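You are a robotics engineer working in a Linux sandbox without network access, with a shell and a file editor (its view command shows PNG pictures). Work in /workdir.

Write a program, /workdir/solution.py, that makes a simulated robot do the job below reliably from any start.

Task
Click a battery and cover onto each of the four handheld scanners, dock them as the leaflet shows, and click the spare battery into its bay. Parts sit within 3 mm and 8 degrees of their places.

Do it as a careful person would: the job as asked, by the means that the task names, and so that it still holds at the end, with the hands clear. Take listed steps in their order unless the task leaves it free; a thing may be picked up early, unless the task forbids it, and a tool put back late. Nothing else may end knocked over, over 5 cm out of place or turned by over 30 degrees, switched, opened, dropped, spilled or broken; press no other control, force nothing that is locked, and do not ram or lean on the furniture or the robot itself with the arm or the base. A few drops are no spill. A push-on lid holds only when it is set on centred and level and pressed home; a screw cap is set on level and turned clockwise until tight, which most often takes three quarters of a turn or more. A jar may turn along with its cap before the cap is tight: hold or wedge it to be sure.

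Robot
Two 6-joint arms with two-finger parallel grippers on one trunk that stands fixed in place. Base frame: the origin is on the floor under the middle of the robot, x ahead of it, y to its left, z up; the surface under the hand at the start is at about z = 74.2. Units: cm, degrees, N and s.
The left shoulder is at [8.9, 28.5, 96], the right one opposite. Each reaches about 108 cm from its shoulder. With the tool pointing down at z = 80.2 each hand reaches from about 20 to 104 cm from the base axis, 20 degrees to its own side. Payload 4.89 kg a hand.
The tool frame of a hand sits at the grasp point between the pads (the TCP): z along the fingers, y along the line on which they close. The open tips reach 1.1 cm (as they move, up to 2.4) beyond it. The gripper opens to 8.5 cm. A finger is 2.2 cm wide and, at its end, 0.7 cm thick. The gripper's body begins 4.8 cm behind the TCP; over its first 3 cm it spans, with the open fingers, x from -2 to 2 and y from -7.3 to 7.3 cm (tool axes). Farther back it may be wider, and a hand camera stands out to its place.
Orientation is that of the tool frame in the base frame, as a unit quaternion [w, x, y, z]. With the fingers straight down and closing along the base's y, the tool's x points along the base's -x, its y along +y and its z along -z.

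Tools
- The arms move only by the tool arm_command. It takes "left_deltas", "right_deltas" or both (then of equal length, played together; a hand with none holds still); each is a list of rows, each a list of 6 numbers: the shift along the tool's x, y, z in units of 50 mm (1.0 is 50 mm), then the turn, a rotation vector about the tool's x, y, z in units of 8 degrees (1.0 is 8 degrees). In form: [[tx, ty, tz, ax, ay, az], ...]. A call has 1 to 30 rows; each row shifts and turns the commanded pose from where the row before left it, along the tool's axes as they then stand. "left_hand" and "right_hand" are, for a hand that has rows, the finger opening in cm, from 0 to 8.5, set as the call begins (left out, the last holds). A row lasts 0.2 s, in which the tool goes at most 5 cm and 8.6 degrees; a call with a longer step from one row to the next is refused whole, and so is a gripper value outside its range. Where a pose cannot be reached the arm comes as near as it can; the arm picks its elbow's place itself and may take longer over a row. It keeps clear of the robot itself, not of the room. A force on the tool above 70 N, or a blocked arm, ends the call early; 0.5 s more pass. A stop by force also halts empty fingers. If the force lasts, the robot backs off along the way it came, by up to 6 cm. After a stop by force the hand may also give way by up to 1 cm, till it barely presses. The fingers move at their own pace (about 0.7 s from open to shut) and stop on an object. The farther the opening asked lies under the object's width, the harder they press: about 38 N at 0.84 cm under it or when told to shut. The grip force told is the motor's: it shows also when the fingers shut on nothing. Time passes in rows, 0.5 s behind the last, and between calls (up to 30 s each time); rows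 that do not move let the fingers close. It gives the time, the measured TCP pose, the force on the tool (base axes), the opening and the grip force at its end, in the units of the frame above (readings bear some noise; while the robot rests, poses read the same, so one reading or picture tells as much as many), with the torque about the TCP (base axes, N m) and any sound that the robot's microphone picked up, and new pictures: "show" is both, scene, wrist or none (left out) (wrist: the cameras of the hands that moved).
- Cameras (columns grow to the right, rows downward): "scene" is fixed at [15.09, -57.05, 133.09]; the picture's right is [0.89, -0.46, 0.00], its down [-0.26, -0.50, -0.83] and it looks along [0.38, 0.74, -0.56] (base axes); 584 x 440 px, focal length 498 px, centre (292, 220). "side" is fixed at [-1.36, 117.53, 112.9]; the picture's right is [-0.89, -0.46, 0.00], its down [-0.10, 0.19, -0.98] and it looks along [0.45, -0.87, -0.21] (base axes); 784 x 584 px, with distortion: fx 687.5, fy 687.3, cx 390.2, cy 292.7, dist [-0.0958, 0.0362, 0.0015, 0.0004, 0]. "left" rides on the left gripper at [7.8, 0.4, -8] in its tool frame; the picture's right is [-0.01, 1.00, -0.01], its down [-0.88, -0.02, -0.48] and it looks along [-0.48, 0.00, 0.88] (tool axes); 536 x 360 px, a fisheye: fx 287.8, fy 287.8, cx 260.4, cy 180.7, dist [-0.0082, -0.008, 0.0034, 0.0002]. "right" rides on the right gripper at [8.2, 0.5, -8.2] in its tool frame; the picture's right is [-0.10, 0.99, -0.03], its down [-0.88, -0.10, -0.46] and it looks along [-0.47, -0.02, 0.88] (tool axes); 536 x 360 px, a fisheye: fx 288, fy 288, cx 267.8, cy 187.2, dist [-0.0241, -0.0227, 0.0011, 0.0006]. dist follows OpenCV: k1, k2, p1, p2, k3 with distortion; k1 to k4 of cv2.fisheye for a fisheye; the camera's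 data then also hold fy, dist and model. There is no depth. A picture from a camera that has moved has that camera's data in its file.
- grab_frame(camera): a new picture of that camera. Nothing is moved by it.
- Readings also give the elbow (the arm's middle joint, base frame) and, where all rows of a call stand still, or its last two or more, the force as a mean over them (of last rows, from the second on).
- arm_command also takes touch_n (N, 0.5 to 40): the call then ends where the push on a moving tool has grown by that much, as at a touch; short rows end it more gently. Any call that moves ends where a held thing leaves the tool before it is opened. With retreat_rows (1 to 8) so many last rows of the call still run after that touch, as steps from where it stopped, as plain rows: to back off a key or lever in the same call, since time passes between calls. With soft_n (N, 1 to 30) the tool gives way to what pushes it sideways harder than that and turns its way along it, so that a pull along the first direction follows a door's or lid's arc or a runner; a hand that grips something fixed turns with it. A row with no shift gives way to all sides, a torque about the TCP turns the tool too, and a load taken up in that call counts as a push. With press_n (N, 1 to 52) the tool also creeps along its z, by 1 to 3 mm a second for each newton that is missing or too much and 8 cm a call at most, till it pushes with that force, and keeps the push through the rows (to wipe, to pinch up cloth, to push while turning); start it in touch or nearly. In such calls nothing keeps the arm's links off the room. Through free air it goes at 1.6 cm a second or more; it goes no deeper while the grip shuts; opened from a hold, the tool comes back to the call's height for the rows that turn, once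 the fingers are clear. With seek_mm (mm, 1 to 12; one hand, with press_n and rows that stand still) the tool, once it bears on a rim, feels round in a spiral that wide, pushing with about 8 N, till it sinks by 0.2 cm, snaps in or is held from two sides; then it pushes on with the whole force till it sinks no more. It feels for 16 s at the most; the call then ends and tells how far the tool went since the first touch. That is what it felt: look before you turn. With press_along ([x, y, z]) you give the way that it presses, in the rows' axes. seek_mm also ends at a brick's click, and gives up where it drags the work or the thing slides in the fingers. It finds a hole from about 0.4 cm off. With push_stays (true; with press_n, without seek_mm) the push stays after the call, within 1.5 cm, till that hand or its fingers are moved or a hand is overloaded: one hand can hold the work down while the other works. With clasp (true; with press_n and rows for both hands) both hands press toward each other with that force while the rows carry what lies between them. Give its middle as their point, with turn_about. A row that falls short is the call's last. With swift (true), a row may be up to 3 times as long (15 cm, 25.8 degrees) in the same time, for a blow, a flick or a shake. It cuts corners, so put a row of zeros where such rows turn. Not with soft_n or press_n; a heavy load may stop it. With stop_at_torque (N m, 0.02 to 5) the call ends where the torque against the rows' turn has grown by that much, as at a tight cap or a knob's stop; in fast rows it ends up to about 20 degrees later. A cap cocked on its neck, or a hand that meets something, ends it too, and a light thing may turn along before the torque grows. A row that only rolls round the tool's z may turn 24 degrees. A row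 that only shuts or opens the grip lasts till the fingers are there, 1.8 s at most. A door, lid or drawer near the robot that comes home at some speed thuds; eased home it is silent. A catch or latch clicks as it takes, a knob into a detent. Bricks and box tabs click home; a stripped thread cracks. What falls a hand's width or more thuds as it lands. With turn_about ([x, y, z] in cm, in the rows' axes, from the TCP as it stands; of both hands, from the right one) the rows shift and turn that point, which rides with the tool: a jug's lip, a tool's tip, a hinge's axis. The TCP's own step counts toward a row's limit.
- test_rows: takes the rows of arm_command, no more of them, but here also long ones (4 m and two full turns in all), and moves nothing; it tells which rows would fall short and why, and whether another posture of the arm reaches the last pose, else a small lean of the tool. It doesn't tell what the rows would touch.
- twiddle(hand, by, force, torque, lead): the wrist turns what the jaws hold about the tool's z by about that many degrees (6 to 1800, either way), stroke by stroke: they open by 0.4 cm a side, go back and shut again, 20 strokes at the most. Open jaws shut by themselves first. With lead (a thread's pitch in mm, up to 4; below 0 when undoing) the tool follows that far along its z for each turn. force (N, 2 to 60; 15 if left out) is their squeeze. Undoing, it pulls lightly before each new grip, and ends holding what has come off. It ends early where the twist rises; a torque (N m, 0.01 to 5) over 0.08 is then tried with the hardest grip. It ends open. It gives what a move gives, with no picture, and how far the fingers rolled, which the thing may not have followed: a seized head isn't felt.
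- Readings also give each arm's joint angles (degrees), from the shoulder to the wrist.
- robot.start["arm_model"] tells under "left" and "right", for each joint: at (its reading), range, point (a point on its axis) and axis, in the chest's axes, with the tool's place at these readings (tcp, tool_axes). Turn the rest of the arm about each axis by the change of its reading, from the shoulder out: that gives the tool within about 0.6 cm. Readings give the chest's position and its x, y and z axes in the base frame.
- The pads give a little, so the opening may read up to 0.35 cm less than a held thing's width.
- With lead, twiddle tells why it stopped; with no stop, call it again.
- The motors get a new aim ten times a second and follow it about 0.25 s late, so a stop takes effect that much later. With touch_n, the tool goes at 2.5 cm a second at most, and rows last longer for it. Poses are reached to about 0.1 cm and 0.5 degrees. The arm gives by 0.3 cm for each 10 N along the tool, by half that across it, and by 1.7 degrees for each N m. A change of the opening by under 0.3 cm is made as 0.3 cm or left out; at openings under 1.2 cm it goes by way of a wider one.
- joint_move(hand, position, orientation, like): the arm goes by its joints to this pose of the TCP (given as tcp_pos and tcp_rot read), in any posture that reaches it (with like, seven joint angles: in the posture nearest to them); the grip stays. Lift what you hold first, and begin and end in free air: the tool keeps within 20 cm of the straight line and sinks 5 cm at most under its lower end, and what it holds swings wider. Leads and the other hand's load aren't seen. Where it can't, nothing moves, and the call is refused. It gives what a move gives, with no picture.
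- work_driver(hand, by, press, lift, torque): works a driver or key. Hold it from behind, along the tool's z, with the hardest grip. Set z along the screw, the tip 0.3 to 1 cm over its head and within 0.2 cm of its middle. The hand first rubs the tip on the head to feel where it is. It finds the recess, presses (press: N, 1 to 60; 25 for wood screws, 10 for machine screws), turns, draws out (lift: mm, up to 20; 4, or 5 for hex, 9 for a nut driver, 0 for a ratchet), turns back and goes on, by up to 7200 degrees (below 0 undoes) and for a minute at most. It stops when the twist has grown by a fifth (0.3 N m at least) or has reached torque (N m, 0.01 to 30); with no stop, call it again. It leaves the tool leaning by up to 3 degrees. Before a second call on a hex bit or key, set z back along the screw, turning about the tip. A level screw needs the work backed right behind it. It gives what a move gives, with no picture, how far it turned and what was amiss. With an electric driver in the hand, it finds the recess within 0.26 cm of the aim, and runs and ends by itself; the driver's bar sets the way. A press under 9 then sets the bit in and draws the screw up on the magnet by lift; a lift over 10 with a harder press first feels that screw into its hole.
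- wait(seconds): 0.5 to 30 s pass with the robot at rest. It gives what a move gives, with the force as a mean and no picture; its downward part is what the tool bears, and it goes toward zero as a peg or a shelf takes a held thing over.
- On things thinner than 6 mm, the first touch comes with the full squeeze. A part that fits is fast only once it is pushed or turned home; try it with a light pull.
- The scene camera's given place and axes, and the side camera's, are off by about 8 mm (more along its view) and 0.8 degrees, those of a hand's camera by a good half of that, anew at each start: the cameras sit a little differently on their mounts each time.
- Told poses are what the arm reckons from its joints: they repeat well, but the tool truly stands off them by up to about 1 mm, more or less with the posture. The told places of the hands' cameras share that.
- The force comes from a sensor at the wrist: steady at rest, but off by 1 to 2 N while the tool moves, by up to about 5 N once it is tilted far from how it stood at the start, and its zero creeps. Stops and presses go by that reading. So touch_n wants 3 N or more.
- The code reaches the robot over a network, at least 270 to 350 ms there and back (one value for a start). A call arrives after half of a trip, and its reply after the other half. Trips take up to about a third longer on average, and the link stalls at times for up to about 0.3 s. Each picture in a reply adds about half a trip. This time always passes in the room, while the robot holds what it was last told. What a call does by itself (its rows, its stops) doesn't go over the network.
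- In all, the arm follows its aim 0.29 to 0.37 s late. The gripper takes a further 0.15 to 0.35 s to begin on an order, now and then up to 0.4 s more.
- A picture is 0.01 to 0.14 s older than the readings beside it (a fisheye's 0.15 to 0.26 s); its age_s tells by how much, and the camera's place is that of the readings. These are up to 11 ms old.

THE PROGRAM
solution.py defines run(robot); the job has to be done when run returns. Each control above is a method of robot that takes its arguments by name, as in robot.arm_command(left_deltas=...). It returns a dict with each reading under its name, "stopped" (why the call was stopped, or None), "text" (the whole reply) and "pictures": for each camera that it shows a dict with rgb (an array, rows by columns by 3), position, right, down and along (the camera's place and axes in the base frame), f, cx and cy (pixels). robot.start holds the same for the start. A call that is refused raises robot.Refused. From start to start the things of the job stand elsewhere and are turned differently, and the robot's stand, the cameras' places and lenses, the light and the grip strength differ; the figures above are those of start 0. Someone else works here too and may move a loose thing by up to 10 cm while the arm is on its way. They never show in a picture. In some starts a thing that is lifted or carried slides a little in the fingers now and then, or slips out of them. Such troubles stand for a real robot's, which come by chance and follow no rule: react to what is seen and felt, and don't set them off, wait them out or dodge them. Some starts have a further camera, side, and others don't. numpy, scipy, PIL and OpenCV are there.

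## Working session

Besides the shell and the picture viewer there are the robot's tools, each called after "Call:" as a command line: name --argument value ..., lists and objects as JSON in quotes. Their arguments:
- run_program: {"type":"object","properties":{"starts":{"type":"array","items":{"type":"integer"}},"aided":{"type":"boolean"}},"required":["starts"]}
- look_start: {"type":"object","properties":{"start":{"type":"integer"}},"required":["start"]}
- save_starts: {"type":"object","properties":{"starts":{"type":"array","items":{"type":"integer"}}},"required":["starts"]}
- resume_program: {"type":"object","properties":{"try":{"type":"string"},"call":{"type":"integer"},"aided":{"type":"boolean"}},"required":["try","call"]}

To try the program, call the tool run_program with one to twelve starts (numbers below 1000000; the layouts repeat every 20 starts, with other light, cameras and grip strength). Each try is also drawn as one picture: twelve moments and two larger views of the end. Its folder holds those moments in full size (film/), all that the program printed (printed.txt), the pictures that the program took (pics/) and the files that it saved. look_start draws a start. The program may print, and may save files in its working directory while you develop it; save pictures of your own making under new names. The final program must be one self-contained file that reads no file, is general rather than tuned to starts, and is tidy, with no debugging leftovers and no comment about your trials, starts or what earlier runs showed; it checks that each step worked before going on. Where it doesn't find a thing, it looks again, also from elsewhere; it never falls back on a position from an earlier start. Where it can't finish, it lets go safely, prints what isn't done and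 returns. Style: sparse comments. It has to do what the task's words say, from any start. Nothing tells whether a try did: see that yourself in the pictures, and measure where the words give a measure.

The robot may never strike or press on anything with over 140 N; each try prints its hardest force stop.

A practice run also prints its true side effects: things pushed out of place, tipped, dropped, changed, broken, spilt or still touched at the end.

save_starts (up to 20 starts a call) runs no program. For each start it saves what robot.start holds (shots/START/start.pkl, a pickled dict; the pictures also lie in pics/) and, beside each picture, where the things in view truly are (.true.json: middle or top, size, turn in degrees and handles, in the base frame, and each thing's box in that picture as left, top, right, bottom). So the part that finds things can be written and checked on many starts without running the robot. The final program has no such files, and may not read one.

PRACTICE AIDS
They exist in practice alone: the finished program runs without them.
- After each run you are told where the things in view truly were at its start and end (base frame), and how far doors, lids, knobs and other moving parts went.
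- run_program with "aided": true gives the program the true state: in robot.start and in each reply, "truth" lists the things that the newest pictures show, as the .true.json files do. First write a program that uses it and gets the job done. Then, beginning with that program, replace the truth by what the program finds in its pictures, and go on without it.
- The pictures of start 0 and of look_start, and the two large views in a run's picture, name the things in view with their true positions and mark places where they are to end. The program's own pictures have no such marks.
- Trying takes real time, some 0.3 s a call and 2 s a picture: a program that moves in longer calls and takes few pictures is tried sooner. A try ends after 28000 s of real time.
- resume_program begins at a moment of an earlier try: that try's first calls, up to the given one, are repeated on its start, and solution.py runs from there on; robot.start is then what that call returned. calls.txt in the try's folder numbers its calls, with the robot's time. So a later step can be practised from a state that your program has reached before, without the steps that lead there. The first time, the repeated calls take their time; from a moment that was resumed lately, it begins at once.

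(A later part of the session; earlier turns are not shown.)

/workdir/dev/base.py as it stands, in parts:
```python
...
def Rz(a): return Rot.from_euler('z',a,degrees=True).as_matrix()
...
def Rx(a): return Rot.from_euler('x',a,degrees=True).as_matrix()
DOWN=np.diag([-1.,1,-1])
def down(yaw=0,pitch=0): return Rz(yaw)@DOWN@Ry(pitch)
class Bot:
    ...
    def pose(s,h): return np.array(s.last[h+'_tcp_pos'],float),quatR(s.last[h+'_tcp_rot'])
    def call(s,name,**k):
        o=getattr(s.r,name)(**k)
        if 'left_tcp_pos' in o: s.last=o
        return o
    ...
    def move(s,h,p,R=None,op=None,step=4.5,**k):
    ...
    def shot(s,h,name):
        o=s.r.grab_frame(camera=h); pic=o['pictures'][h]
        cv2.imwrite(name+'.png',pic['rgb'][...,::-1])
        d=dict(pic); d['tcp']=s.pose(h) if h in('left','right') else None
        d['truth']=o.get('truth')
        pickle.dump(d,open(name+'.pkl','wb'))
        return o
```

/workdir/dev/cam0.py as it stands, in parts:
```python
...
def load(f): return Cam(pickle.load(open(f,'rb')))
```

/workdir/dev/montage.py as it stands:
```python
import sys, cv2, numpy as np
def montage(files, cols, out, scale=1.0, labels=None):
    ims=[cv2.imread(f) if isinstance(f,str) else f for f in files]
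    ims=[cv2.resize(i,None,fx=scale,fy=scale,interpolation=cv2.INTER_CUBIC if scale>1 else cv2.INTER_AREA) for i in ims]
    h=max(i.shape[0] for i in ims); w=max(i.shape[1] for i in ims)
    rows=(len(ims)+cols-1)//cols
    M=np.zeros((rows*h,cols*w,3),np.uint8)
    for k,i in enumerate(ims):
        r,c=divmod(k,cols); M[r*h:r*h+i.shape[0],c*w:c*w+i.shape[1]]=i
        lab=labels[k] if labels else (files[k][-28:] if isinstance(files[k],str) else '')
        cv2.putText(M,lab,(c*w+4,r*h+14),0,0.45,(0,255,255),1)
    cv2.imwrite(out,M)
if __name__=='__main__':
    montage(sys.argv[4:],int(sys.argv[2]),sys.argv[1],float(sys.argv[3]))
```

```bash
cd /workdir; python3 - <<'E'
import json,glob,pickle
for s in [0,20,40,60,1,21,41,61,1001,9,29,49,69,1009,2,22,42,3,23,43,4,24,5,25,8,28]:
    th={}
    for f in glob.glob(f'shots/{s}/pics/*.true.json'):
        for t in json.load(open(f))['things']:
            th[(t['name'],tuple(t['centre']))]=t
    d=pickle.load(open(f'shots/{s}/start.pkl','rb'))
    print(s,list(d['pictures']),d['left_tcp_pos'],d['right_tcp_pos'], d['pictures']['scene']['position'])
    for n in sorted(set(k[0] for k in th)):
        L=[t for k,t in th.items() if k[0]==n]
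        if n in('charging dock','handheld scanner','scanner battery','battery cover'):
            print('   ',n[-7:],' '.join(f"({t['centre'][0]},{t['centre'][1]},{t['centre'][2]}|{t['yaw']:.0f},{t['tilt']})" for t in L))
E
```

```text
0 ['scene', 'right', 'left', 'side'] [59.21, 39.62, 106.05] [62.83, -10.63, 104.88] [ 15.09 -57.05 133.09]
    y cover (46.1,-22.3,75.0|-4,0) (58.3,32.5,75.0|158,0) (64.5,-18.2,75.0|28,0) (58.7,44.7,75.0|63,0)
    ng dock (65.8,8.7,76.3|-88,0)
    scanner (38.2,33.9,75.3|-3,0) (43.9,12.9,75.3|-58,0) (45.5,1.6,75.3|-84,0) (48.2,-11.1,75.3|-79,0)
    battery (67.8,39.5,74.8|29,0) (47.3,38.6,74.8|-11,0) (55.3,-22.2,74.8|20,0) (77.1,3.8,74.8|-161,0) (45.3,29.4,74.8|83,0)
20 ['scene', 'right', 'left', 'side'] [52.56, 29.27, 109.13] [55.35, -8.78, 105.72] [ 81.76  53.88 158.41]
    y cover (46.1,-22.3,75.0|-4,0) (58.3,32.5,75.0|158,0) (64.5,-18.2,75.0|28,0) (58.7,44.7,75.0|63,0)
    ng dock (65.8,8.7,76.3|-88,0)
    scanner (38.2,33.9,75.3|-3,0) (43.9,12.9,75.3|-58,0) (45.5,1.6,75.3|-84,0) (48.2,-11.1,75.3|-79,0)
    battery (67.8,39.5,74.8|29,0) (47.3,38.6,74.8|-11,0) (55.3,-22.2,74.8|20,0) (77.1,3.8,74.8|-161,0) (45.3,29.4,74.8|83,0)
40 ['scene', 'right', 'left', 'side'] [53.8, 36.84, 100.62] [54.45, -13.41, 104.57] [ 26.94 -60.5  135.4 ]
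    y cover (46.1,-22.3,75.0|-4,0) (58.3,32.5,75.0|158,0) (64.5,-18.2,75.0|28,0) (58.7,44.7,75.0|63,0)
    ng dock (65.8,8.7,76.3|-88,0)
    scanner (38.2,33.9,75.3|-3,0) (43.9,12.9,75.3|-58,0) (45.5,1.6,75.3|-84,0) (48.2,-11.1,75.3|-79,0)
    battery (67.8,39.5,74.8|29,0) (47.3,38.6,74.8|-11,0) (55.3,-22.2,74.8|20,0) (77.1,3.8,74.8|-161,0) (45.3,29.4,74.8|83,0)
60 ['scene', 'right', 'left', 'side'] [58.76, 48.57, 108.41] [54.81, -11.61, 106.47] [ 99.97 -10.81 159.68]
    y cover (46.1,-22.3,75.0|-4,0) (58.3,32.5,75.0|158,0) (64.5,-18.2,75.0|28,0) (58.7,44.7,75.0|63,0)
    ng dock (65.8,8.7,76.3|-88,0)
    scanner (38.2,33.9,75.3|-3,0) (43.9,12.9,75.3|-58,0) (45.5,1.6,75.3|-84,0) (48.2,-11.1,75.3|-79,0)
    battery (67.8,39.5,74.8|29,0) (47.3,38.6,74.8|-11,0) (55.3,-22.2,74.8|20,0) (77.1,3.8,74.8|-161,0) (45.3,29.4,74.8|83,0)
1 ['scene', 'right', 'left', 'side'] [64.32, 6.44, 99.72] [47.35, -35.77, 101.79] [ 86.43 -63.67 160.62]
    y cover (48.0,-34.7,74.9|9,0) (58.1,-32.1,74.9|-27,0) (69.7,-34.8,74.9|118,0) (61.6,19.7,74.9|-133,0)
    ng dock (77.1,-7.5,76.2|-102,0)
    scanner (87.7,-12.6,75.2|-20,0) (58.4,-1.1,75.2|-105,0) (57.2,-12.3,75.2|-103,0) (56.9,-21.2,75.2|-105,0)
    battery (66.9,10.8,74.7|-164,0) (58.3,8.7,74.7|119,0) (79.2,16.9,74.7|-60,0) (100.8,19.7,74.7|129,0) (80.3,-34.6,74.7|-109,0)
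21 ['scene', 'right', 'left', 'side'] [54.52, 13.14, 99.82] [56.22, -37.79, 108.04] [ 25.42 133.53 175.44]
    y cover (48.0,-34.7,74.9|9,0) (58.1,-32.2,74.9|-27,0) (69.7,-34.8,74.9|118,0) (61.6,19.7,74.9|-133,0)
    ng dock (77.1,-7.5,76.2|-102,0)
    scanner (87.7,-12.6,75.2|-20,0) (58.4,-1.1,75.2|-105,0) (57.2,-12.3,75.2|-103,0) (56.9,-21.2,75.2|-105,0)
    battery (66.9,10.7,74.7|-164,0) (58.3,8.7,74.7|119,0) (79.2,16.8,74.7|-60,0) (100.8,19.7,74.7|129,0) (80.3,-34.6,74.7|-109,0)
41 ['scene', 'right', 'left', 'side'] [61.82, 15.82, 104.63] [51.11, -36.44, 106.15] [ 38.19  94.45 165.56]
    y cover (48.0,-34.7,74.9|9,0) (58.1,-32.2,74.9|-27,0) (69.7,-34.8,74.9|118,0) (61.6,19.7,74.9|-133,0)
    ng dock (77.1,-7.5,76.2|-102,0)
    scanner (87.7,-12.6,75.2|-20,0) (58.4,-1.1,75.2|-105,0) (57.2,-12.3,75.2|-103,0) (56.9,-21.2,75.2|-105,0)
    battery (66.9,10.7,74.7|-164,0) (58.3,8.7,74.7|119,0) (79.2,16.8,74.7|-60,0) (100.8,19.7,74.7|129,0) (80.3,-34.6,74.7|-109,0)
61 ['scene', 'right', 'left', 'side'] [54.94, 11.13, 101.16] [48.16, -37.08, 101.89] [ 57.73  65.12 150.44]
    y cover (48.0,-34.7,74.9|9,0) (58.1,-32.1,74.9|-27,0) (69.7,-34.8,74.9|118,0) (61.6,19.7,74.9|-133,0)
    ng dock (77.1,-7.5,76.2|-102,0)
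    scanner (87.7,-12.6,75.2|-20,0) (58.4,-1.1,75.2|-105,0) (57.2,-12.3,75.2|-103,0) (56.9,-21.2,75.2|-105,0)
    battery (66.9,10.8,74.7|-164,0) (58.3,8.7,74.7|119,0) (79.2,16.9,74.7|-60,0) (100.8,19.7,74.7|129,0) (80.3,-34.6,74.7|-109,0)
1001 ['scene', 'right', 'left', 'side'] [55.78, 5.4, 107.81] [51.55, -33.96, 108.22] [100.07 -48.73 165.71]
    y cover (48.0,-34.7,74.9|9,0) (58.1,-32.2,74.9|-27,0) (69.7,-34.8,74.9|118,0) (61.6,19.7,74.9|-133,0)
    ng dock (77.1,-7.5,76.2|-102,0)
    scanner (87.7,-12.6,75.2|-20,0) (58.4,-1.1,75.2|-105,0) (57.2,-12.3,75.2|-103,0) (56.9,-21.2,75.2|-105,0)
    battery (66.9,10.7,74.7|-164,0) (58.3,8.7,74.7|119,0) (79.2,16.8,74.7|-60,0) (100.8,19.7,74.7|129,0) (80.3,-34.6,74.7|-109,0)
9 ['scene', 'right', 'left', 'side'] [48.71, 36.86, 108.68] [55.62, -6.88, 106.74] [ 21.49 -55.91 138.1 ]
    y cover (51.1,-21.6,74.2|38,0) (60.2,-20.3,74.2|-33,0) (70.3,-17.7,74.2|107,0) (81.6,-15.1,74.2|101,0)
    ng dock (70.7,11.3,75.4|86,0)
    scanner (68.4,35.1,74.4|-83,0) (51.9,13.6,74.4|-88,0) (51.8,2.7,74.4|102,0) (53.6,-8.8,74.4|-97,0)
    battery (42.6,36.8,74.0|-5,0) (52.7,36.9,74.0|32,0) (83.6,2.1,74.0|170,0) (88.8,43.4,74.0|-18,0) (65.6,43.9,74.0|-107,0)
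29 ['scene', 'right', 'left', 'side'] [53.06, 37.48, 98.34] [54.89, -11.36, 108.66] [  34.43 -127.47  178.4 ]
    y cover (51.1,-21.6,74.2|38,0) (60.2,-20.3,74.2|-33,0) (70.3,-17.7,74.2|107,0) (81.6,-15.1,74.2|101,0)
    ng dock (70.7,11.3,75.4|86,0)
    scanner (68.4,35.1,74.4|-83,0) (51.9,13.6,74.4|-88,0) (51.8,2.7,74.4|102,0) (53.6,-8.8,74.4|-97,0)
    battery (42.6,36.8,74.0|-5,0) (52.7,36.9,74.0|32,0) (83.6,2.1,74.0|170,0) (88.8,43.4,74.0|-18,0) (65.6,43.9,74.0|-107,0)
49 ['scene', 'right', 'left', 'side'] [47.91, 38.85, 103.88] [55.8, -5.25, 104.38] [ 93.15  53.44 164.72]
    y cover (51.1,-21.6,74.2|38,0) (60.2,-20.3,74.2|-33,0) (70.3,-17.7,74.2|107,0) (81.6,-15.2,74.2|101,0)
    ng dock (70.7,11.3,75.4|86,0)
    scanner (68.4,35.0,74.4|-83,0) (51.9,13.5,74.4|-88,0) (51.8,2.7,74.4|102,0) (53.6,-8.8,74.4|-97,0)
    battery (42.6,36.8,74.0|-5,0) (52.7,36.9,74.0|32,0) (83.6,2.1,74.0|170,0) (88.8,43.4,74.0|-18,0) (65.7,43.9,74.0|-107,0)
69 ['scene', 'right', 'left', 'side'] [51.48, 35.88, 103.15] [64.21, -10.54, 102.38] [ 13.43 -51.63 136.51]
    y cover (51.1,-21.6,74.2|38,0) (60.2,-20.3,74.2|-33,0) (70.3,-17.7,74.2|107,0) (81.6,-15.2,74.2|101,0)
    ng dock (70.7,11.3,75.4|86,0)
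    scanner (68.4,35.0,74.4|-83,0) (51.9,13.5,74.4|-88,0) (51.8,2.7,74.4|102,0) (53.6,-8.8,74.4|-97,0)
    battery (42.6,36.8,74.0|-5,0) (52.7,36.9,74.0|32,0) (83.6,2.1,74.0|170,0) (88.8,43.4,74.0|-18,0) (65.7,43.9,74.0|-107,0)
1009 ['scene', 'right', 'left', 'side'] [60.54, 49.84, 97.94] [64.28, -16.72, 102.13] [ 16.    42.92 163.05]
    y cover (51.1,-21.6,74.2|38,0) (60.2,-20.3,74.2|-33,0) (70.3,-17.7,74.2|107,0) (81.6,-15.2,74.2|101,0)
    ng dock (70.7,11.3,75.4|86,0)
    scanner (68.4,35.0,74.4|-83,0) (51.9,13.5,74.4|-88,0) (51.8,2.7,74.4|102,0) (53.6,-8.8,74.4|-97,0)
    battery (42.6,36.8,74.0|-5,0) (52.7,36.9,74.0|32,0) (83.6,2.1,74.0|170,0) (88.8,43.4,74.0|-18,0) (65.7,43.9,74.0|-107,0)
2 ['scene', 'right', 'left', 'side'] [56.02, 45.33, 105.54] [55.09, -10.2, 107.15] [ 42.82 -58.63 137.34]
    y cover (58.6,-8.4,75.3|148,0) (80.7,44.1,75.3|-100,0) (87.5,24.3,75.3|166,0) (92.0,-5.4,75.3|163,0)
    ng dock (76.5,20.3,76.6|-91,0)
    scanner (55.7,31.0,75.6|-66,0) (59.0,23.2,75.6|-73,0) (59.1,15.3,75.6|-78,0) (59.9,2.1,75.6|-108,0)
    battery (61.3,50.5,75.2|138,0) (50.3,50.3,75.2|25,0) (79.8,-1.9,75.2|-103,0) (55.2,41.6,75.2|-80,0) (66.4,-7.7,75.2|-15,0)
22 ['scene', 'right', 'left', 'side'] [47.15, 43.24, 102.26] [63.62, -8.0, 101.67] [ 82.08  74.32 165.24]
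    y cover (58.6,-8.4,75.3|148,0) (80.7,44.1,75.3|-100,0) (87.5,24.3,75.3|166,0) (92.0,-5.4,75.3|163,0)
    ng dock (76.5,20.3,76.6|-91,0)
    scanner (55.7,31.0,75.6|-66,0) (59.0,23.2,75.6|-73,0) (59.1,15.3,75.6|-78,0) (59.9,2.1,75.6|-108,0)
    battery (61.3,50.5,75.2|138,0) (50.3,50.3,75.2|25,0) (79.8,-1.9,75.2|-103,0) (55.2,41.6,75.2|-80,0) (66.4,-7.7,75.2|-15,0)
42 ['scene', 'right', 'left', 'side'] [50.11, 48.99, 107.52] [62.48, -5.06, 101.1] [ 86.47  69.78 167.06]
    y cover (58.6,-8.4,75.3|148,0) (80.7,44.1,75.3|-100,0) (87.5,24.3,75.3|166,0) (92.0,-5.4,75.3|163,0)
    ng dock (76.5,20.3,76.6|-91,0)
    scanner (55.7,31.0,75.6|-66,0) (59.0,23.2,75.6|-73,0) (59.1,15.3,75.6|-78,0) (59.9,2.1,75.6|-108,0)
    battery (61.3,50.5,75.2|138,0) (50.3,50.3,75.2|25,0) (79.8,-1.9,75.2|-103,0) (55.2,41.6,75.2|-80,0) (66.4,-7.7,75.2|-15,0)
3 ['scene', 'right', 'left', 'side'] [56.48, 34.75, 100.91] [64.06, -8.72, 97.78] [ 12.1  110.67 162.36]
    y cover (71.0,-10.5,74.3|-43,0) (68.9,49.0,74.3|-132,0) (95.8,-16.5,74.3|-161,0) (88.5,-7.8,74.3|3,0)
    ng dock (75.6,14.0,75.6|-78,0)
    scanner (52.4,27.7,74.6|-86,0) (57.9,15.2,74.6|-80,0) (57.1,5.7,74.6|-76,0) (62.5,-2.8,74.6|-76,0)
    battery (58.2,41.3,74.2|26,0) (68.9,40.6,74.2|77,0) (56.3,-13.1,74.2|-170,0) (45.9,40.6,74.2|-173,0) (84.8,26.7,74.2|-168,0)
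23 ['scene', 'right', 'left', 'side'] [50.96, 35.01, 103.94] [60.04, -17.0, 105.54] [ 95.86 -36.08 167.55]
    y cover (71.0,-10.5,74.3|-43,0) (68.9,49.0,74.3|-132,0) (95.8,-16.5,74.3|-161,0) (88.5,-7.8,74.3|3,0)
    ng dock (75.6,14.0,75.6|-78,0)
    scanner (52.4,27.7,74.6|-86,0) (57.9,15.1,74.6|-80,0) (57.1,5.7,74.6|-76,0) (62.5,-2.8,74.6|-76,0)
    battery (58.2,41.3,74.2|26,0) (68.9,40.5,74.2|77,0) (56.3,-13.1,74.2|-170,0) (45.9,40.6,74.2|-173,0) (84.8,26.7,74.2|-168,0)
43 ['scene', 'right', 'left', 'side'] [62.13, 36.36, 108.13] [55.53, -7.73, 103.59] [ 90.39 -44.27 164.15]
    y cover (71.0,-10.5,74.3|-43,0) (68.9,49.0,74.3|-132,0) (95.8,-16.5,74.3|-161,0) (88.5,-7.8,74.3|3,0)
    ng dock (75.6,14.0,75.6|-78,0)
    scanner (52.4,27.7,74.6|-86,0) (57.9,15.1,74.6|-80,0) (57.1,5.7,74.6|-76,0) (62.5,-2.8,74.6|-76,0)
    battery (58.2,41.3,74.2|26,0) (68.9,40.5,74.2|77,0) (56.3,-13.1,74.2|-170,0) (45.9,40.6,74.2|-173,0) (84.8,26.7,74.2|-168,0)
4 ['scene', 'right', 'left', 'side'] [54.61, 12.7, 106.33] [64.84, -38.31, 104.71] [ 14.81  87.1  161.17]
    y cover (47.1,-25.4,75.5|-100,0) (61.9,18.2,75.5|163,0) (64.1,-37.5,75.5|-31,0) (74.2,-38.3,75.5|-152,0)
    ng dock (72.4,-7.9,76.7|-100,0)
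    scanner (59.2,8.3,75.7|-99,0) (55.7,0.5,75.7|-103,0) (54.1,-10.0,75.7|-97,0) (53.6,-19.5,75.7|-106,0)
    battery (56.6,23.2,75.3|-179,0) (55.4,-29.8,75.3|100,0) (89.9,19.8,75.3|107,0) (86.1,-3.4,75.3|143,0) (78.4,22.0,75.3|166,0)
24 ['scene', 'right', 'left', 'side'] [54.95, 10.99, 108.69] [67.23, -39.34, 103.05] [ 20.32 -71.95 136.15]
    y cover (47.1,-25.4,75.5|-100,0) (61.9,18.2,75.5|163,0) (64.1,-37.5,75.5|-31,0) (74.2,-38.3,75.5|-152,0)
    ng dock (72.4,-7.9,76.7|-100,0)
    scanner (59.2,8.3,75.7|-99,0) (55.7,0.5,75.7|-103,0) (54.1,-10.0,75.7|-97,0) (53.6,-19.5,75.7|-106,0)
    battery (56.6,23.2,75.3|-179,0) (55.4,-29.8,75.3|100,0) (89.9,19.8,75.3|107,0) (86.1,-3.4,75.3|143,0) (78.3,22.0,75.3|167,0)
5 ['scene', 'right', 'left', 'side'] [60.3, 10.56, 106.54] [47.96, -44.69, 106.01] [  8.54 -73.87 137.79]
    y cover (74.5,-0.8,74.4|4,0) (57.8,-47.5,74.4|17,0) (81.6,-44.8,74.4|-179,0) (45.8,-51.4,74.4|-128,0)
    ng dock (73.7,-24.8,75.7|-102,0)
    scanner (60.0,-7.9,74.7|64,0) (56.9,-17.2,74.7|-108,0) (55.5,-25.8,74.7|-113,0) (53.2,-36.0,74.7|-94,0)
    battery (85.4,-28.0,74.2|-30,0) (58.6,2.3,74.2|-113,0) (69.9,9.3,74.2|40,0) (65.9,-51.3,74.2|-164,0) (91.9,-6.6,74.2|163,0)
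25 ['scene', 'right', 'left', 'side'] [55.24, 9.22, 100.89] [53.95, -47.06, 98.07] [  -5.03 -147.33  170.06]
    y cover (74.5,-0.8,74.4|4,0) (57.8,-47.5,74.4|17,0) (81.6,-44.8,74.4|-179,0) (45.8,-51.4,74.4|-128,0)
    ng dock (73.7,-24.8,75.7|-102,0)
    scanner (60.0,-7.9,74.7|64,0) (56.9,-17.2,74.7|-108,0) (55.5,-25.8,74.7|-113,0) (53.2,-36.0,74.7|-94,0)
    battery (85.4,-28.0,74.2|-30,0) (58.6,2.3,74.2|-113,0) (69.9,9.3,74.2|40,0) (65.9,-51.3,74.2|-164,0) (91.9,-6.6,74.2|163,0)
8 ['scene', 'right', 'left', 'side'] [41.93, 49.24, 104.03] [55.99, 2.75, 102.8] [ 49.59 -50.77 142.3 ]
    y cover (53.9,-14.4,75.6|9,0) (62.0,-12.5,75.6|-161,0) (50.0,39.1,75.6|78,0) (92.7,-5.9,75.6|-48,0)
    ng dock (72.7,16.1,76.9|-89,0)
    scanner (51.8,30.6,75.9|-67,0) (56.8,16.5,75.9|-156,0) (86.9,9.6,75.9|180,0) (56.5,-1.3,75.9|-90,0)
    battery (76.1,-10.7,75.4|-57,0) (74.0,43.1,75.4|-57,0) (65.3,43.8,75.4|-144,0) (44.8,48.8,75.4|102,0) (66.6,54.3,75.4|124,0)
28 ['scene', 'right', 'left', 'side'] [44.26, 50.36, 104.49] [56.0, 1.82, 100.02] [ 53.63  82.09 156.15]
    y cover (53.9,-14.4,75.6|9,0) (62.0,-12.5,75.6|-161,0) (50.0,39.1,75.6|78,0) (92.7,-5.9,75.6|-48,0)
    ng dock (72.7,16.1,76.9|-89,0)
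    scanner (51.8,30.6,75.9|-67,0) (56.8,16.5,75.9|-156,0) (86.9,9.6,75.9|180,0) (56.5,-1.3,75.9|-90,0)
    battery (76.1,-10.7,75.4|-57,0) (74.0,43.1,75.4|-57,0) (65.3,43.8,75.4|-144,0) (44.8,48.8,75.4|102,0) (66.6,54.3,75.4|124,0)
```

```bash
cd /workdir; cat > dev/ex4.py <<'E'
def brief(tag,o,hs=('left',)):
    keep=[l for l in o['text'].split('\n') if not any(l.startswith(k) for k in ['chest']+[h+s for h in('left','right') for s in ('_elbow',' joints')]+[h for h in('left','right') if h not in hs])]
    print(tag,'|',' ; '.join(keep))
def tip(op): return 1.1+np.sqrt(33.05-(op/2-0.55)**2)-4.4
def T(R,p):
    M=np.eye(4);M[:3,:3]=R;M[:3,3]=p;return M
def run(robot):
    b=Bot(robot); Z=74.8
    def go(h,M,**k):
        p,R=M[:3,3],M[:3,:3]
        o=b.move(h,p,R,**k); p1=b.pose(h)[0]; b.call('wait',seconds=0.5);p2=b.pose(h)[0]; o=b.move(h,p,R); b.call('wait',seconds=0.5); print('  ',h,'err',(p1-p).round(2),(p2-p).round(2),(b.pose(h)[0]-p).round(2),b.last[h+'_joint angles']); return o
    def still(h,n=3,**k): return b.call('arm_command',**{h+'_deltas':[[0]*6]*n},**k)
    def tr(h,name):
        o=b.shot(h,name); print(name,[t for t in o['truth'] if 'handheld' in t['name'] and t['tilt']!=0])
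    S=T(Rz(-97),[47.8,24.1,Z])
    GA=T(Rz(90)@DOWN,[0,0.0,0.3+tip(5.6)])
    GB=T(np.array([[0,0,-1.],[1,0,0],[0,-1,0]]).T,[0,6.2,0.93])
    print(np.linalg.det(GB[:3,:3]))
    if np.linalg.det(GB[:3,:3])<0: GB[:3,1]*=-1
    up=T(np.eye(3),[0,0,4])
    go('left',up@S@GA,op=7); go('left',S@GA); tr('left','a0')
    brief('grip',still('left',1,left_hand=0))
    go('left',up@up@S@GA); tr('left','a1')
    H=T(Rz(180)@Rx(45),[56,6,Z+14])
    go('left',T(np.eye(3),[0,0,4])@T(Rz(180),[50,15,Z+10])@GA)
    go('left',H@GA); tr('left','a2'); brief('hold',b.last)
    go('right',H@GB@T(np.eye(3),[0,0,-9])); tr('right','b0'); b.shot('side','side0'); b.shot('scene','scene0')
    go('right',H@GB); tr('right','b1'); tr('left','a3'); b.shot('side','side1'); b.shot('scene','scene1')
    brief('gripB',still('right',1,right_hand=0),('left','right')); tr('right','b2')
    brief('openA',still('left',1,left_hand=7.5),('left','right')); tr('right','b3')
    go('left',H@GA@T(np.eye(3),[0,0,-8])); tr('left','a4'); tr('right','b4')
    go('left',T(down(0),[50,40,100]))
    D=T(Rz(-86.5),[69.1,14.1,Z])
    P=lambda dz,dy=0:D@T(Rz(180)@Rx(90),[13.2,3.4-0.93+dy,1.6+7.35+dz])
    go('right',P(5,-12)@GB); tr('right','b5')
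    go('right',P(4)@GB); tr('right','b6'); b.shot('side','side2')
    M=P(-1)@GB
    brief('touch',b.move('right',M[:3,3],M[:3,:3],step=0.3,touch_n=5),('right',)); tr('right','b7')
    for f in (10,15,20,30,40,50):
        o=still('right',5,press_n=f); brief('press %d'%f,o,('right',))
        if 'snap' in o['text']: break
    tr('right','b8')
    brief('open',still('right',1,right_hand=7),('right',)); tr('right','b9')
    go('right',P(8)@GB); tr('right','bA'); b.shot('side','side3')
E
cat dev/base.py dev/ex4.py > solution.py
```

```text
(no output)
```

Call:
resume_program --try "005_start11" --call 82 --aided true

```text
start 11: the program ran to its end; ended at 215 s after 81 calls; force stops 0; side effects: none; picture: runs/007_start11/film.png
truly, at the start (base frame, cm): charging dock middle [69.1, 14.1, 76.9], turned -86.0 degrees; handheld scanner middle [47.4, 24.0, 75.9], turned -97.0 degrees; handheld scanner middle [49.1, 14.4, 75.9], turned -99.0 degrees; handheld scanner middle [50.1, 2.0, 75.9], turned -94.0 degrees; handheld scanner middle [51.8, -7.8, 75.9], turned -71.0 degrees; scanner battery middle [45.2, 35.3, 75.5], turned 0.0 degrees; scanner battery middle [55.5, 33.5, 75.5], turned 107.0 degrees; scanner battery middle [55.3, -15.3, 75.5], turned -156.0 degrees; scanner battery middle [79.7, -19.0, 75.5], turned -93.0 degrees; scanner battery middle [77.7, 36.8, 75.5], turned -7.0 degrees; battery cover middle [47.2, -18.4, 75.7], turned -1.0 degrees; battery cover middle [71.1, 39.0, 75.7], turned -6.0 degrees; battery cover middle [64.2, -16.7, 75.7], turned 5.0 degrees; battery cover middle [53.5, 45.5, 75.7], turned 132.0 degrees; small parcel middle [58.2, -30.6, 78.8], turned -92.0 degrees; small parcel middle [58.1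, -38.7, 79.4], turned -91.0 degrees
truly, at the end (base frame, cm): charging dock middle [69.1, 14.1, 76.9], turned -86.0 degrees; handheld scanner middle [73.5, 1.2, 83.7], turned 94.0 degrees; handheld scanner middle [49.1, 14.4, 75.9], turned -99.0 degrees; handheld scanner middle [50.1, 2.0, 75.9], turned -94.0 degrees; handheld scanner middle [51.8, -7.8, 75.9], turned -71.0 degrees; scanner battery middle [55.5, 33.5, 75.5], turned 107.0 degrees; scanner battery middle [55.3, -15.3, 75.5], turned -156.0 degrees; scanner battery middle [79.7, -19.0, 75.5], turned -93.0 degrees; scanner battery middle [77.7, 36.8, 75.5], turned -7.0 degrees; battery cover middle [47.2, -18.4, 75.7], turned -1.0 degrees; battery cover middle [71.1, 39.0, 75.7], turned -6.0 degrees; battery cover middle [64.2, -16.7, 75.7], turned 5.0 degrees; battery cover middle [75.1, 1.3, 84.3], turned -86.0 degrees; orange plug middle [47.7, 50.0, 75.4], turned -37.0 degrees; orange lead middle [59.9, 53.1, 75.2]; orange lead middle [56.7, 58.0, 75.2]
, 1.15, 89.96] ; right_tcp_rot: [0.001, -0.031, 1.0, -0.001] ; right_wrist_force: [-1.8, -2.5, 13.8] ; right_mean force: [-1.75, -0.55, 12.52] ; right_torque: [-0.02, 0.15, -0.05] ; right_opening: 5.6 ; right_grip_force: 74.5 ; right_joint angles: [23.1, 47.1, 0.0, 58.9, 106.0, 90.2, 19.4]
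press 20 | clock: 199.9 ; right_tcp_pos: [73.27, 1.16, 89.99] ; right_tcp_rot: [0.001, -0.031, 1.0, -0.001] ; right_wrist_force: [-3.1, 0.3, 17.3] ; right_mean force: [-2.57, -1.1, 16.87] ; right_torque: [-0.45, 0.06, 0.1] ; right_opening: 5.6 ; right_grip_force: 73.9 ; right_joint angles: [23.1, 47.1, 0.0, 58.9, 106.0, 90.1, 19.4]
press 30 | clock: 201.8 ; right_tcp_pos: [73.26, 1.19, 89.99] ; right_tcp_rot: [0.002, -0.032, 0.999, -0.002] ; right_wrist_force: [-1.3, -4.5, 29.5] ; right_mean force: [-2.86, -1.39, 26.23] ; right_torque: [0.08, 0.5, -0.13] ; right_opening: 5.6 ; right_grip_force: 74.5 ; right_joint angles: [23.1, 47.2, 0.0, 58.8, 106.0, 90.2, 19.5]
press 40 | clock: 203.7 ; right_tcp_pos: [73.27, 1.18, 89.99] ; right_tcp_rot: [0.002, -0.032, 1.0, -0.001] ; right_wrist_force: [-3.5, -1.5, 39.0] ; right_mean force: [-3.53, -1.12, 35.98] ; right_torque: [0.46, 0.82, 0.05] ; right_opening: 5.6 ; right_grip_force: 75.0 ; right_joint angles: [23.1, 47.2, 0.0, 58.8, 106.0, 90.2, 19.4]
press 50 | clock: 205.6 ; right_tcp_pos: [73.26, 1.19, 89.99] ; right_tcp_rot: [0.002, -0.032, 0.999, -0.002] ; right_wrist_force: [-4.3, -5.7, 47.3] ; right_mean force: [-5.17, -1.93, 46.17] ; right_torque: [0.46, 0.75, -0.35] ; right_opening: 5.6 ; right_grip_force: 74.4 ; right_joint angles: [23.1, 47.2, 0.0, 58.7, 106.1, 90.2, 19.4]
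b8 [{'name': 'handheld scanner', 'centre': [73.5, 1.2, 83.7], 'size': [5.6, 14.8, 2.2], 'yaw': 94.0, 'tilt': 90, 'foot_top_z': [76.2, 91.1]}]
open | clock: 208.5 ; right_tcp_pos: [73.32, 1.2, 89.99] ; right_tcp_rot: [0.0, -0.032, 1.0, -0.002] ; right_wrist_force: [0.4, 0.3, -0.3] ; right_mean force: [0.17, 0.07, -0.05] ; right_torque: [-0.04, 0.07, 0.0] ; right_opening: 7.0 ; right_grip_force: 0.1 ; right_joint angles: [23.1, 47.2, 0.0, 58.5, 105.7, 90.2, 19.5]
b9 [{'name': 'handheld scanner', 'centre': [73.5, 1.2, 83.7], 'size': [5.6, 14.8, 2.2], 'yaw': 94.0, 'tilt': 90, 'foot_top_z': [76.2, 91.1]}]
   right err [-0.04 -0.17 -2.69] [-0.04 -0.16 -2.7 ] [0.02 0.05 0.02] [23.1, 44.6, 0.0, 51.3, 96.0, 90.2, 19.4]
bA [{'name': 'handheld scanner', 'centre': [73.5, 1.2, 83.7], 'size': [5.6, 14.8, 2.2], 'yaw': 94.0, 'tilt': 90, 'foot_top_z': [76.3, 91.1]}]
```

```bash
cd /workdir; ls runs
```

```text
002_start0
003_start9
004_start11
005_start11
007_start11
```

```bash
cd /workdir/runs/007_start11; cut -c1-520 printed.txt | sed 's/left_/L/g;s/right_/R/g'; python3 ../../dev/montage.py ../../tmp/m1.png 4 0.9 a?.png b?.png;  python3 ../../dev/montage.py ../../tmp/m2.png 2 1.2 side?.png scene?.png
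```

```text
1.0
   left err [0.05 0.01 0.02] [0.05 0.01 0.03] [ 0.04  0.03 -0.06] [6.0, 14.6, 0.0, 129.8, 144.4, 90.0, -0.9]
   left err [-0.03 -0.06 -0.  ] [-0.04 -0.05  0.04] [0.05 0.01 0.06] [6.0, 20.5, 0.0, 131.1, 151.5, 90.0, -0.9]
a0 []
grip | clock: 124.2 ; Ltcp_pos: [47.85, 24.1, 77.13] ; Ltcp_rot: [-0.001, 0.061, 0.998, 0.0] ; Lwrist_force: [-1.1, 0.5, 2.4] ; Lmean force: [-0.01, 0.03, 1.03] ; Ltorque: [-0.19, -0.37, -0.01] ; Lopening: 5.6 ; Lgrip_force: 74.0 ; Ljoint angles: [6.1, 20.5, 0.0, 131.1, 151.5, 90.0, -0.9]
   left err [-0.09 -0.02 -0.05] [-0.07 -0.01 -0.05] [0.04 0.   0.03] [6.1, 9.1, 0.0, 127.8, 136.9, 90.0, -0.9]
a1 []
   left err [-0.12 -0.08 -0.13] [-0.11 -0.06 -0.12] [-0.05  0.04  0.02] [16.4, 10.4, 0.0, 114.7, 125.1, 89.9, -73.6]
   left err [ 0.04 -0.03  0.05] [ 0.04 -0.02  0.  ] [ 0.03 -0.04 -0.04] [4.4, 20.6, 0.0, 117.2, 142.2, 45.3, -83.6]
a2 [{'name': 'handheld scanner', 'centre': [56.0, 6.9, 89.5], 'size': [5.6, 14.8, 2.2], 'yaw': 180.0, 'tilt': 45, 'foot_top_z': [83.5, 95.5]}]
hold | clock: 142.3 ; Ltcp_pos: [56.03, 7.58, 90.38] ; Ltcp_rot: [0.269, 0.653, 0.654, -0.271] ; Lwrist_force: [-1.0, 0.9, -1.1] ; Lmean force: [-0.98, 1.04, -1.22] ; Ltorque: [-0.03, -0.09, 0.09] ; Lopening: 5.6 ; Lgrip_force: 74.0 ; Ljoint angles: [4.4, 20.6, 0.0, 117.2, 142.2, 45.3, -83.6]
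   right err [-0.02  0.05 -0.02] [-0.01  0.02 -0.04] [0.   0.03 0.06] [8.2, 13.3, 0.0, 109.8, 130.9, 45.4, -78.9]
b0 [{'name': 'handheld scanner', 'centre': [56.0, 6.9, 89.6], 'size': [5.6, 14.8, 2.2], 'yaw': 180.0, 'tilt': 45, 'foot_top_z': [83.6, 95.6]}]
   right err [ 0.03 -0.02 -0.1 ] [ 0.03 -0.05 -0.07] [-0.02  0.01  0.01] [14.9, 23.2, 0.0, 109.6, 147.4, 46.9, -69.3]
b1 [{'name': 'handheld scanner', 'centre': [56.0, 6.9, 89.6], 'size': [5.6, 14.8, 2.2], 'yaw': 180.0, 'tilt': 45, 'foot_top_z': [83.6, 95.6]}]
a3 [{'name': 'handheld scanner', 'centre': [56.0, 6.9, 89.6], 'size': [5.6, 14.8, 2.2], 'yaw': 180.0, 'tilt': 45, 'foot_top_z': [83.6, 95.6]}]
gripB | clock: 160.7 ; Ltcp_pos: [55.99, 7.63, 90.43] ; Ltcp_rot: [0.27, 0.652, 0.655, -0.27] ; Lwrist_force: [-0.7, 1.1, -1.4] ; Lmean force: [-0.82, 0.84, -1.31] ; Ltorque: [-0.07, -0.05, 0.01] ; Lopening: 5.6 ; Lgrip_force: 74.0 ; Ljoint angles: [4.4, 20.4, 0.0, 117.3, 142.1, 45.3, -83.6] ; Rtcp_pos: [55.98, 2.27, 93.86] ; Rtcp_rot: [0.272, -0.653, 0.653, 0.271] ; Rwrist_force: [-1.4, 0.4, 2.7] ; Rmean force: [-1.44, 0.58, 2.61] ; Rtorque: [-0.24, -0.18, -
b2 [{'name': 'handheld scanner', 'centre': [56.0, 6.9, 89.6], 'size': [5.6, 14.8, 2.2], 'yaw': 180.0, 'tilt': 45, 'foot_top_z': [83.6, 95.6]}]
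openA | clock: 162.7 ; Ltcp_pos: [56.0, 7.63, 90.43] ; Ltcp_rot: [0.27, 0.652, 0.655, -0.27] ; Lwrist_force: [-0.8, 0.9, 0.4] ; Lmean force: [-0.83, 0.76, -0.05] ; Ltorque: [-0.07, -0.06, 0.07] ; Lopening: 7.48 ; Lgrip_force: 0.0 ; Ljoint angles: [4.4, 20.4, 0.0, 117.3, 142.1, 45.3, -83.6] ; Rtcp_pos: [55.96, 2.27, 93.82] ; Rtcp_rot: [0.271, -0.653, 0.654, 0.269] ; Rwrist_force: [-1.2, 1.0, 3.0] ; Rmean force: [-1.36, 0.82, 2.64] ; Rtorque: [-0.46, -0.17, -0.
b3 [{'name': 'handheld scanner', 'centre': [56.0, 6.9, 89.5], 'size': [5.6, 14.8, 2.2], 'yaw': 180.0, 'tilt': 45, 'foot_top_z': [83.5, 95.5]}]
   left err [-0.06 -0.03 -0.07] [-0.06 -0.04 -0.06] [0.02 0.01 0.07] [-2.2, 11.6, 0.0, 116.4, 126.1, 44.8, -92.9]
a4 [{'name': 'handheld scanner', 'centre': [56.0, 6.9, 89.5], 'size': [5.6, 14.8, 2.2], 'yaw': 180.0, 'tilt': 45, 'foot_top_z': [83.5, 95.5]}]
b4 [{'name': 'handheld scanner', 'centre': [56.0, 6.9, 89.5], 'size': [5.6, 14.8, 2.2], 'yaw': 180.0, 'tilt': 45, 'foot_top_z': [83.5, 95.5]}]
   left err [0.06 0.04 0.09] [0.08 0.   0.1 ] [ 0.06 -0.02  0.02] [-15.1, -6.2, 0.0, 117.2, 111.0, 90.0, -15.2]
   right err [0.01 0.04 0.01] [0.01 0.05 0.02] [0.01 0.05 0.  ] [26.3, 30.7, 0.0, 79.2, 109.5, 89.7, 22.7]
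b5 [{'name': 'handheld scanner', 'centre': [61.5, 0.5, 88.6], 'size': [5.6, 14.8, 2.2], 'yaw': 94.0, 'tilt': 91, 'foot_top_z': [81.2, 96.1]}]
   right err [ 0.04 -0.04  0.05] [ 0.01 -0.06  0.02] [ 0.01 -0.06  0.02] [23.0, 45.4, 0.0, 55.8, 101.3, 90.0, 19.3]
b6 [{'name': 'handheld scanner', 'centre': [73.5, 1.1, 87.7], 'size': [5.6, 14.8, 2.2], 'yaw': 94.0, 'tilt': 90, 'foot_top_z': [80.3, 95.1]}]
stopped stopped in row 16 (right hand): the force on the tool changed by as much as was asked; the commanded pose now lies on the row's line, as far along as the tool got
touch | clock: 193.7 ; Rtcp_pos: [73.27, 1.11, 89.96] ; Rtcp_rot: [0.001, -0.031, 1.0, -0.001] ; Rwrist_force: [0.3, 0.7, 0.0] ; Rtorque: [-0.08, 0.01, 0.01] ; Ropening: 5.6 ; Rgrip_force: 74.2 ; Rjoint angles: [23.0, 47.0, 0.0, 59.1, 106.1, 90.1, 19.4] ; stopped in row 16 (right hand): the force on the tool changed by as much as was asked; the commanded pose now lies on the row's line, as far along as the tool got
b7 [{'name': 'handheld scanner', 'centre': [73.5, 1.1, 83.7], 'size': [5.6, 14.8, 2.2], 'yaw': 94.0, 'tilt': 90, 'foot_top_z': [76.2, 91.1]}]
press 10 | clock: 196.0 ; Rtcp_pos: [73.28, 1.13, 89.96] ; Rtcp_rot: [0.001, -0.031, 1.0, -0.001] ; Rwrist_force: [-1.0, 1.1, 9.1] ; Rmean force: [-0.73, 0.23, 6.89] ; Rtorque: [-0.17, 0.2, -0.02] ; Ropening: 5.6 ; Rgrip_force: 74.5 ; Rjoint angles: [23.0, 47.1, 0.0, 58.9, 106.1, 90.2, 19.4]
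press 15 | clock: 197.9 ; Rtcp_pos: [73.27, 1.15, 89.96] ; Rtcp_rot: [0.001, -0.031, 1.0, -0.001] ; Rwrist_force: [-1.8, -2.5, 13.8] ; Rmean force: [-1.75, -0.55, 12.52] ; Rtorque: [-0.02, 0.15, -0.05] ; Ropening: 5.6 ; Rgrip_force: 74.5 ; Rjoint angles: [23.1, 47.1, 0.0, 58.9, 106.0, 90.2, 19.4]
press 20 | clock: 199.9 ; Rtcp_pos: [73.27, 1.16, 89.99] ; Rtcp_rot: [0.001, -0.031, 1.0, -0.001] ; Rwrist_force: [-3.1, 0.3, 17.3] ; Rmean force: [-2.57, -1.1, 16.87] ; Rtorque: [-0.45, 0.06, 0.1] ; Ropening: 5.6 ; Rgrip_force: 73.9 ; Rjoint angles: [23.1, 47.1, 0.0, 58.9, 106.0, 90.1, 19.4]
press 30 | clock: 201.8 ; Rtcp_pos: [73.26, 1.19, 89.99] ; Rtcp_rot: [0.002, -0.032, 0.999, -0.002] ; Rwrist_force: [-1.3, -4.5, 29.5] ; Rmean force: [-2.86, -1.39, 26.23] ; Rtorque: [0.08, 0.5, -0.13] ; Ropening: 5.6 ; Rgrip_force: 74.5 ; Rjoint angles: [23.1, 47.2, 0.0, 58.8, 106.0, 90.2, 19.5]
press 40 | clock: 203.7 ; Rtcp_pos: [73.27, 1.18, 89.99] ; Rtcp_rot: [0.002, -0.032, 1.0, -0.001] ; Rwrist_force: [-3.5, -1.5, 39.0] ; Rmean force: [-3.53, -1.12, 35.98] ; Rtorque: [0.46, 0.82, 0.05] ; Ropening: 5.6 ; Rgrip_force: 75.0 ; Rjoint angles: [23.1, 47.2, 0.0, 58.8, 106.0, 90.2, 19.4]
press 50 | clock: 205.6 ; Rtcp_pos: [73.26, 1.19, 89.99] ; Rtcp_rot: [0.002, -0.032, 0.999, -0.002] ; Rwrist_force: [-4.3, -5.7, 47.3] ; Rmean force: [-5.17, -1.93, 46.17] ; Rtorque: [0.46, 0.75, -0.35] ; Ropening: 5.6 ; Rgrip_force: 74.4 ; Rjoint angles: [23.1, 47.2, 0.0, 58.7, 106.1, 90.2, 19.4]
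b8 [{'name': 'handheld scanner', 'centre': [73.5, 1.2, 83.7], 'size': [5.6, 14.8, 2.2], 'yaw': 94.0, 'tilt': 90, 'foot_top_z': [76.2, 91.1]}]
open | clock: 208.5 ; Rtcp_pos: [73.32, 1.2, 89.99] ; Rtcp_rot: [0.0, -0.032, 1.0, -0.002] ; Rwrist_force: [0.4, 0.3, -0.3] ; Rmean force: [0.17, 0.07, -0.05] ; Rtorque: [-0.04, 0.07, 0.0] ; Ropening: 7.0 ; Rgrip_force: 0.1 ; Rjoint angles: [23.1, 47.2, 0.0, 58.5, 105.7, 90.2, 19.5]
b9 [{'name': 'handheld scanner', 'centre': [73.5, 1.2, 83.7], 'size': [5.6, 14.8, 2.2], 'yaw': 94.0, 'tilt': 90, 'foot_top_z': [76.2, 91.1]}]
   right err [-0.04 -0.17 -2.69] [-0.04 -0.16 -2.7 ] [0.02 0.05 0.02] [23.1, 44.6, 0.0, 51.3, 96.0, 90.2, 19.4]
bA [{'name': 'handheld scanner', 'centre': [73.5, 1.2, 83.7], 'size': [5.6, 14.8, 2.2], 'yaw': 94.0, 'tilt': 90, 'foot_top_z': [76.3, 91.1]}]
```

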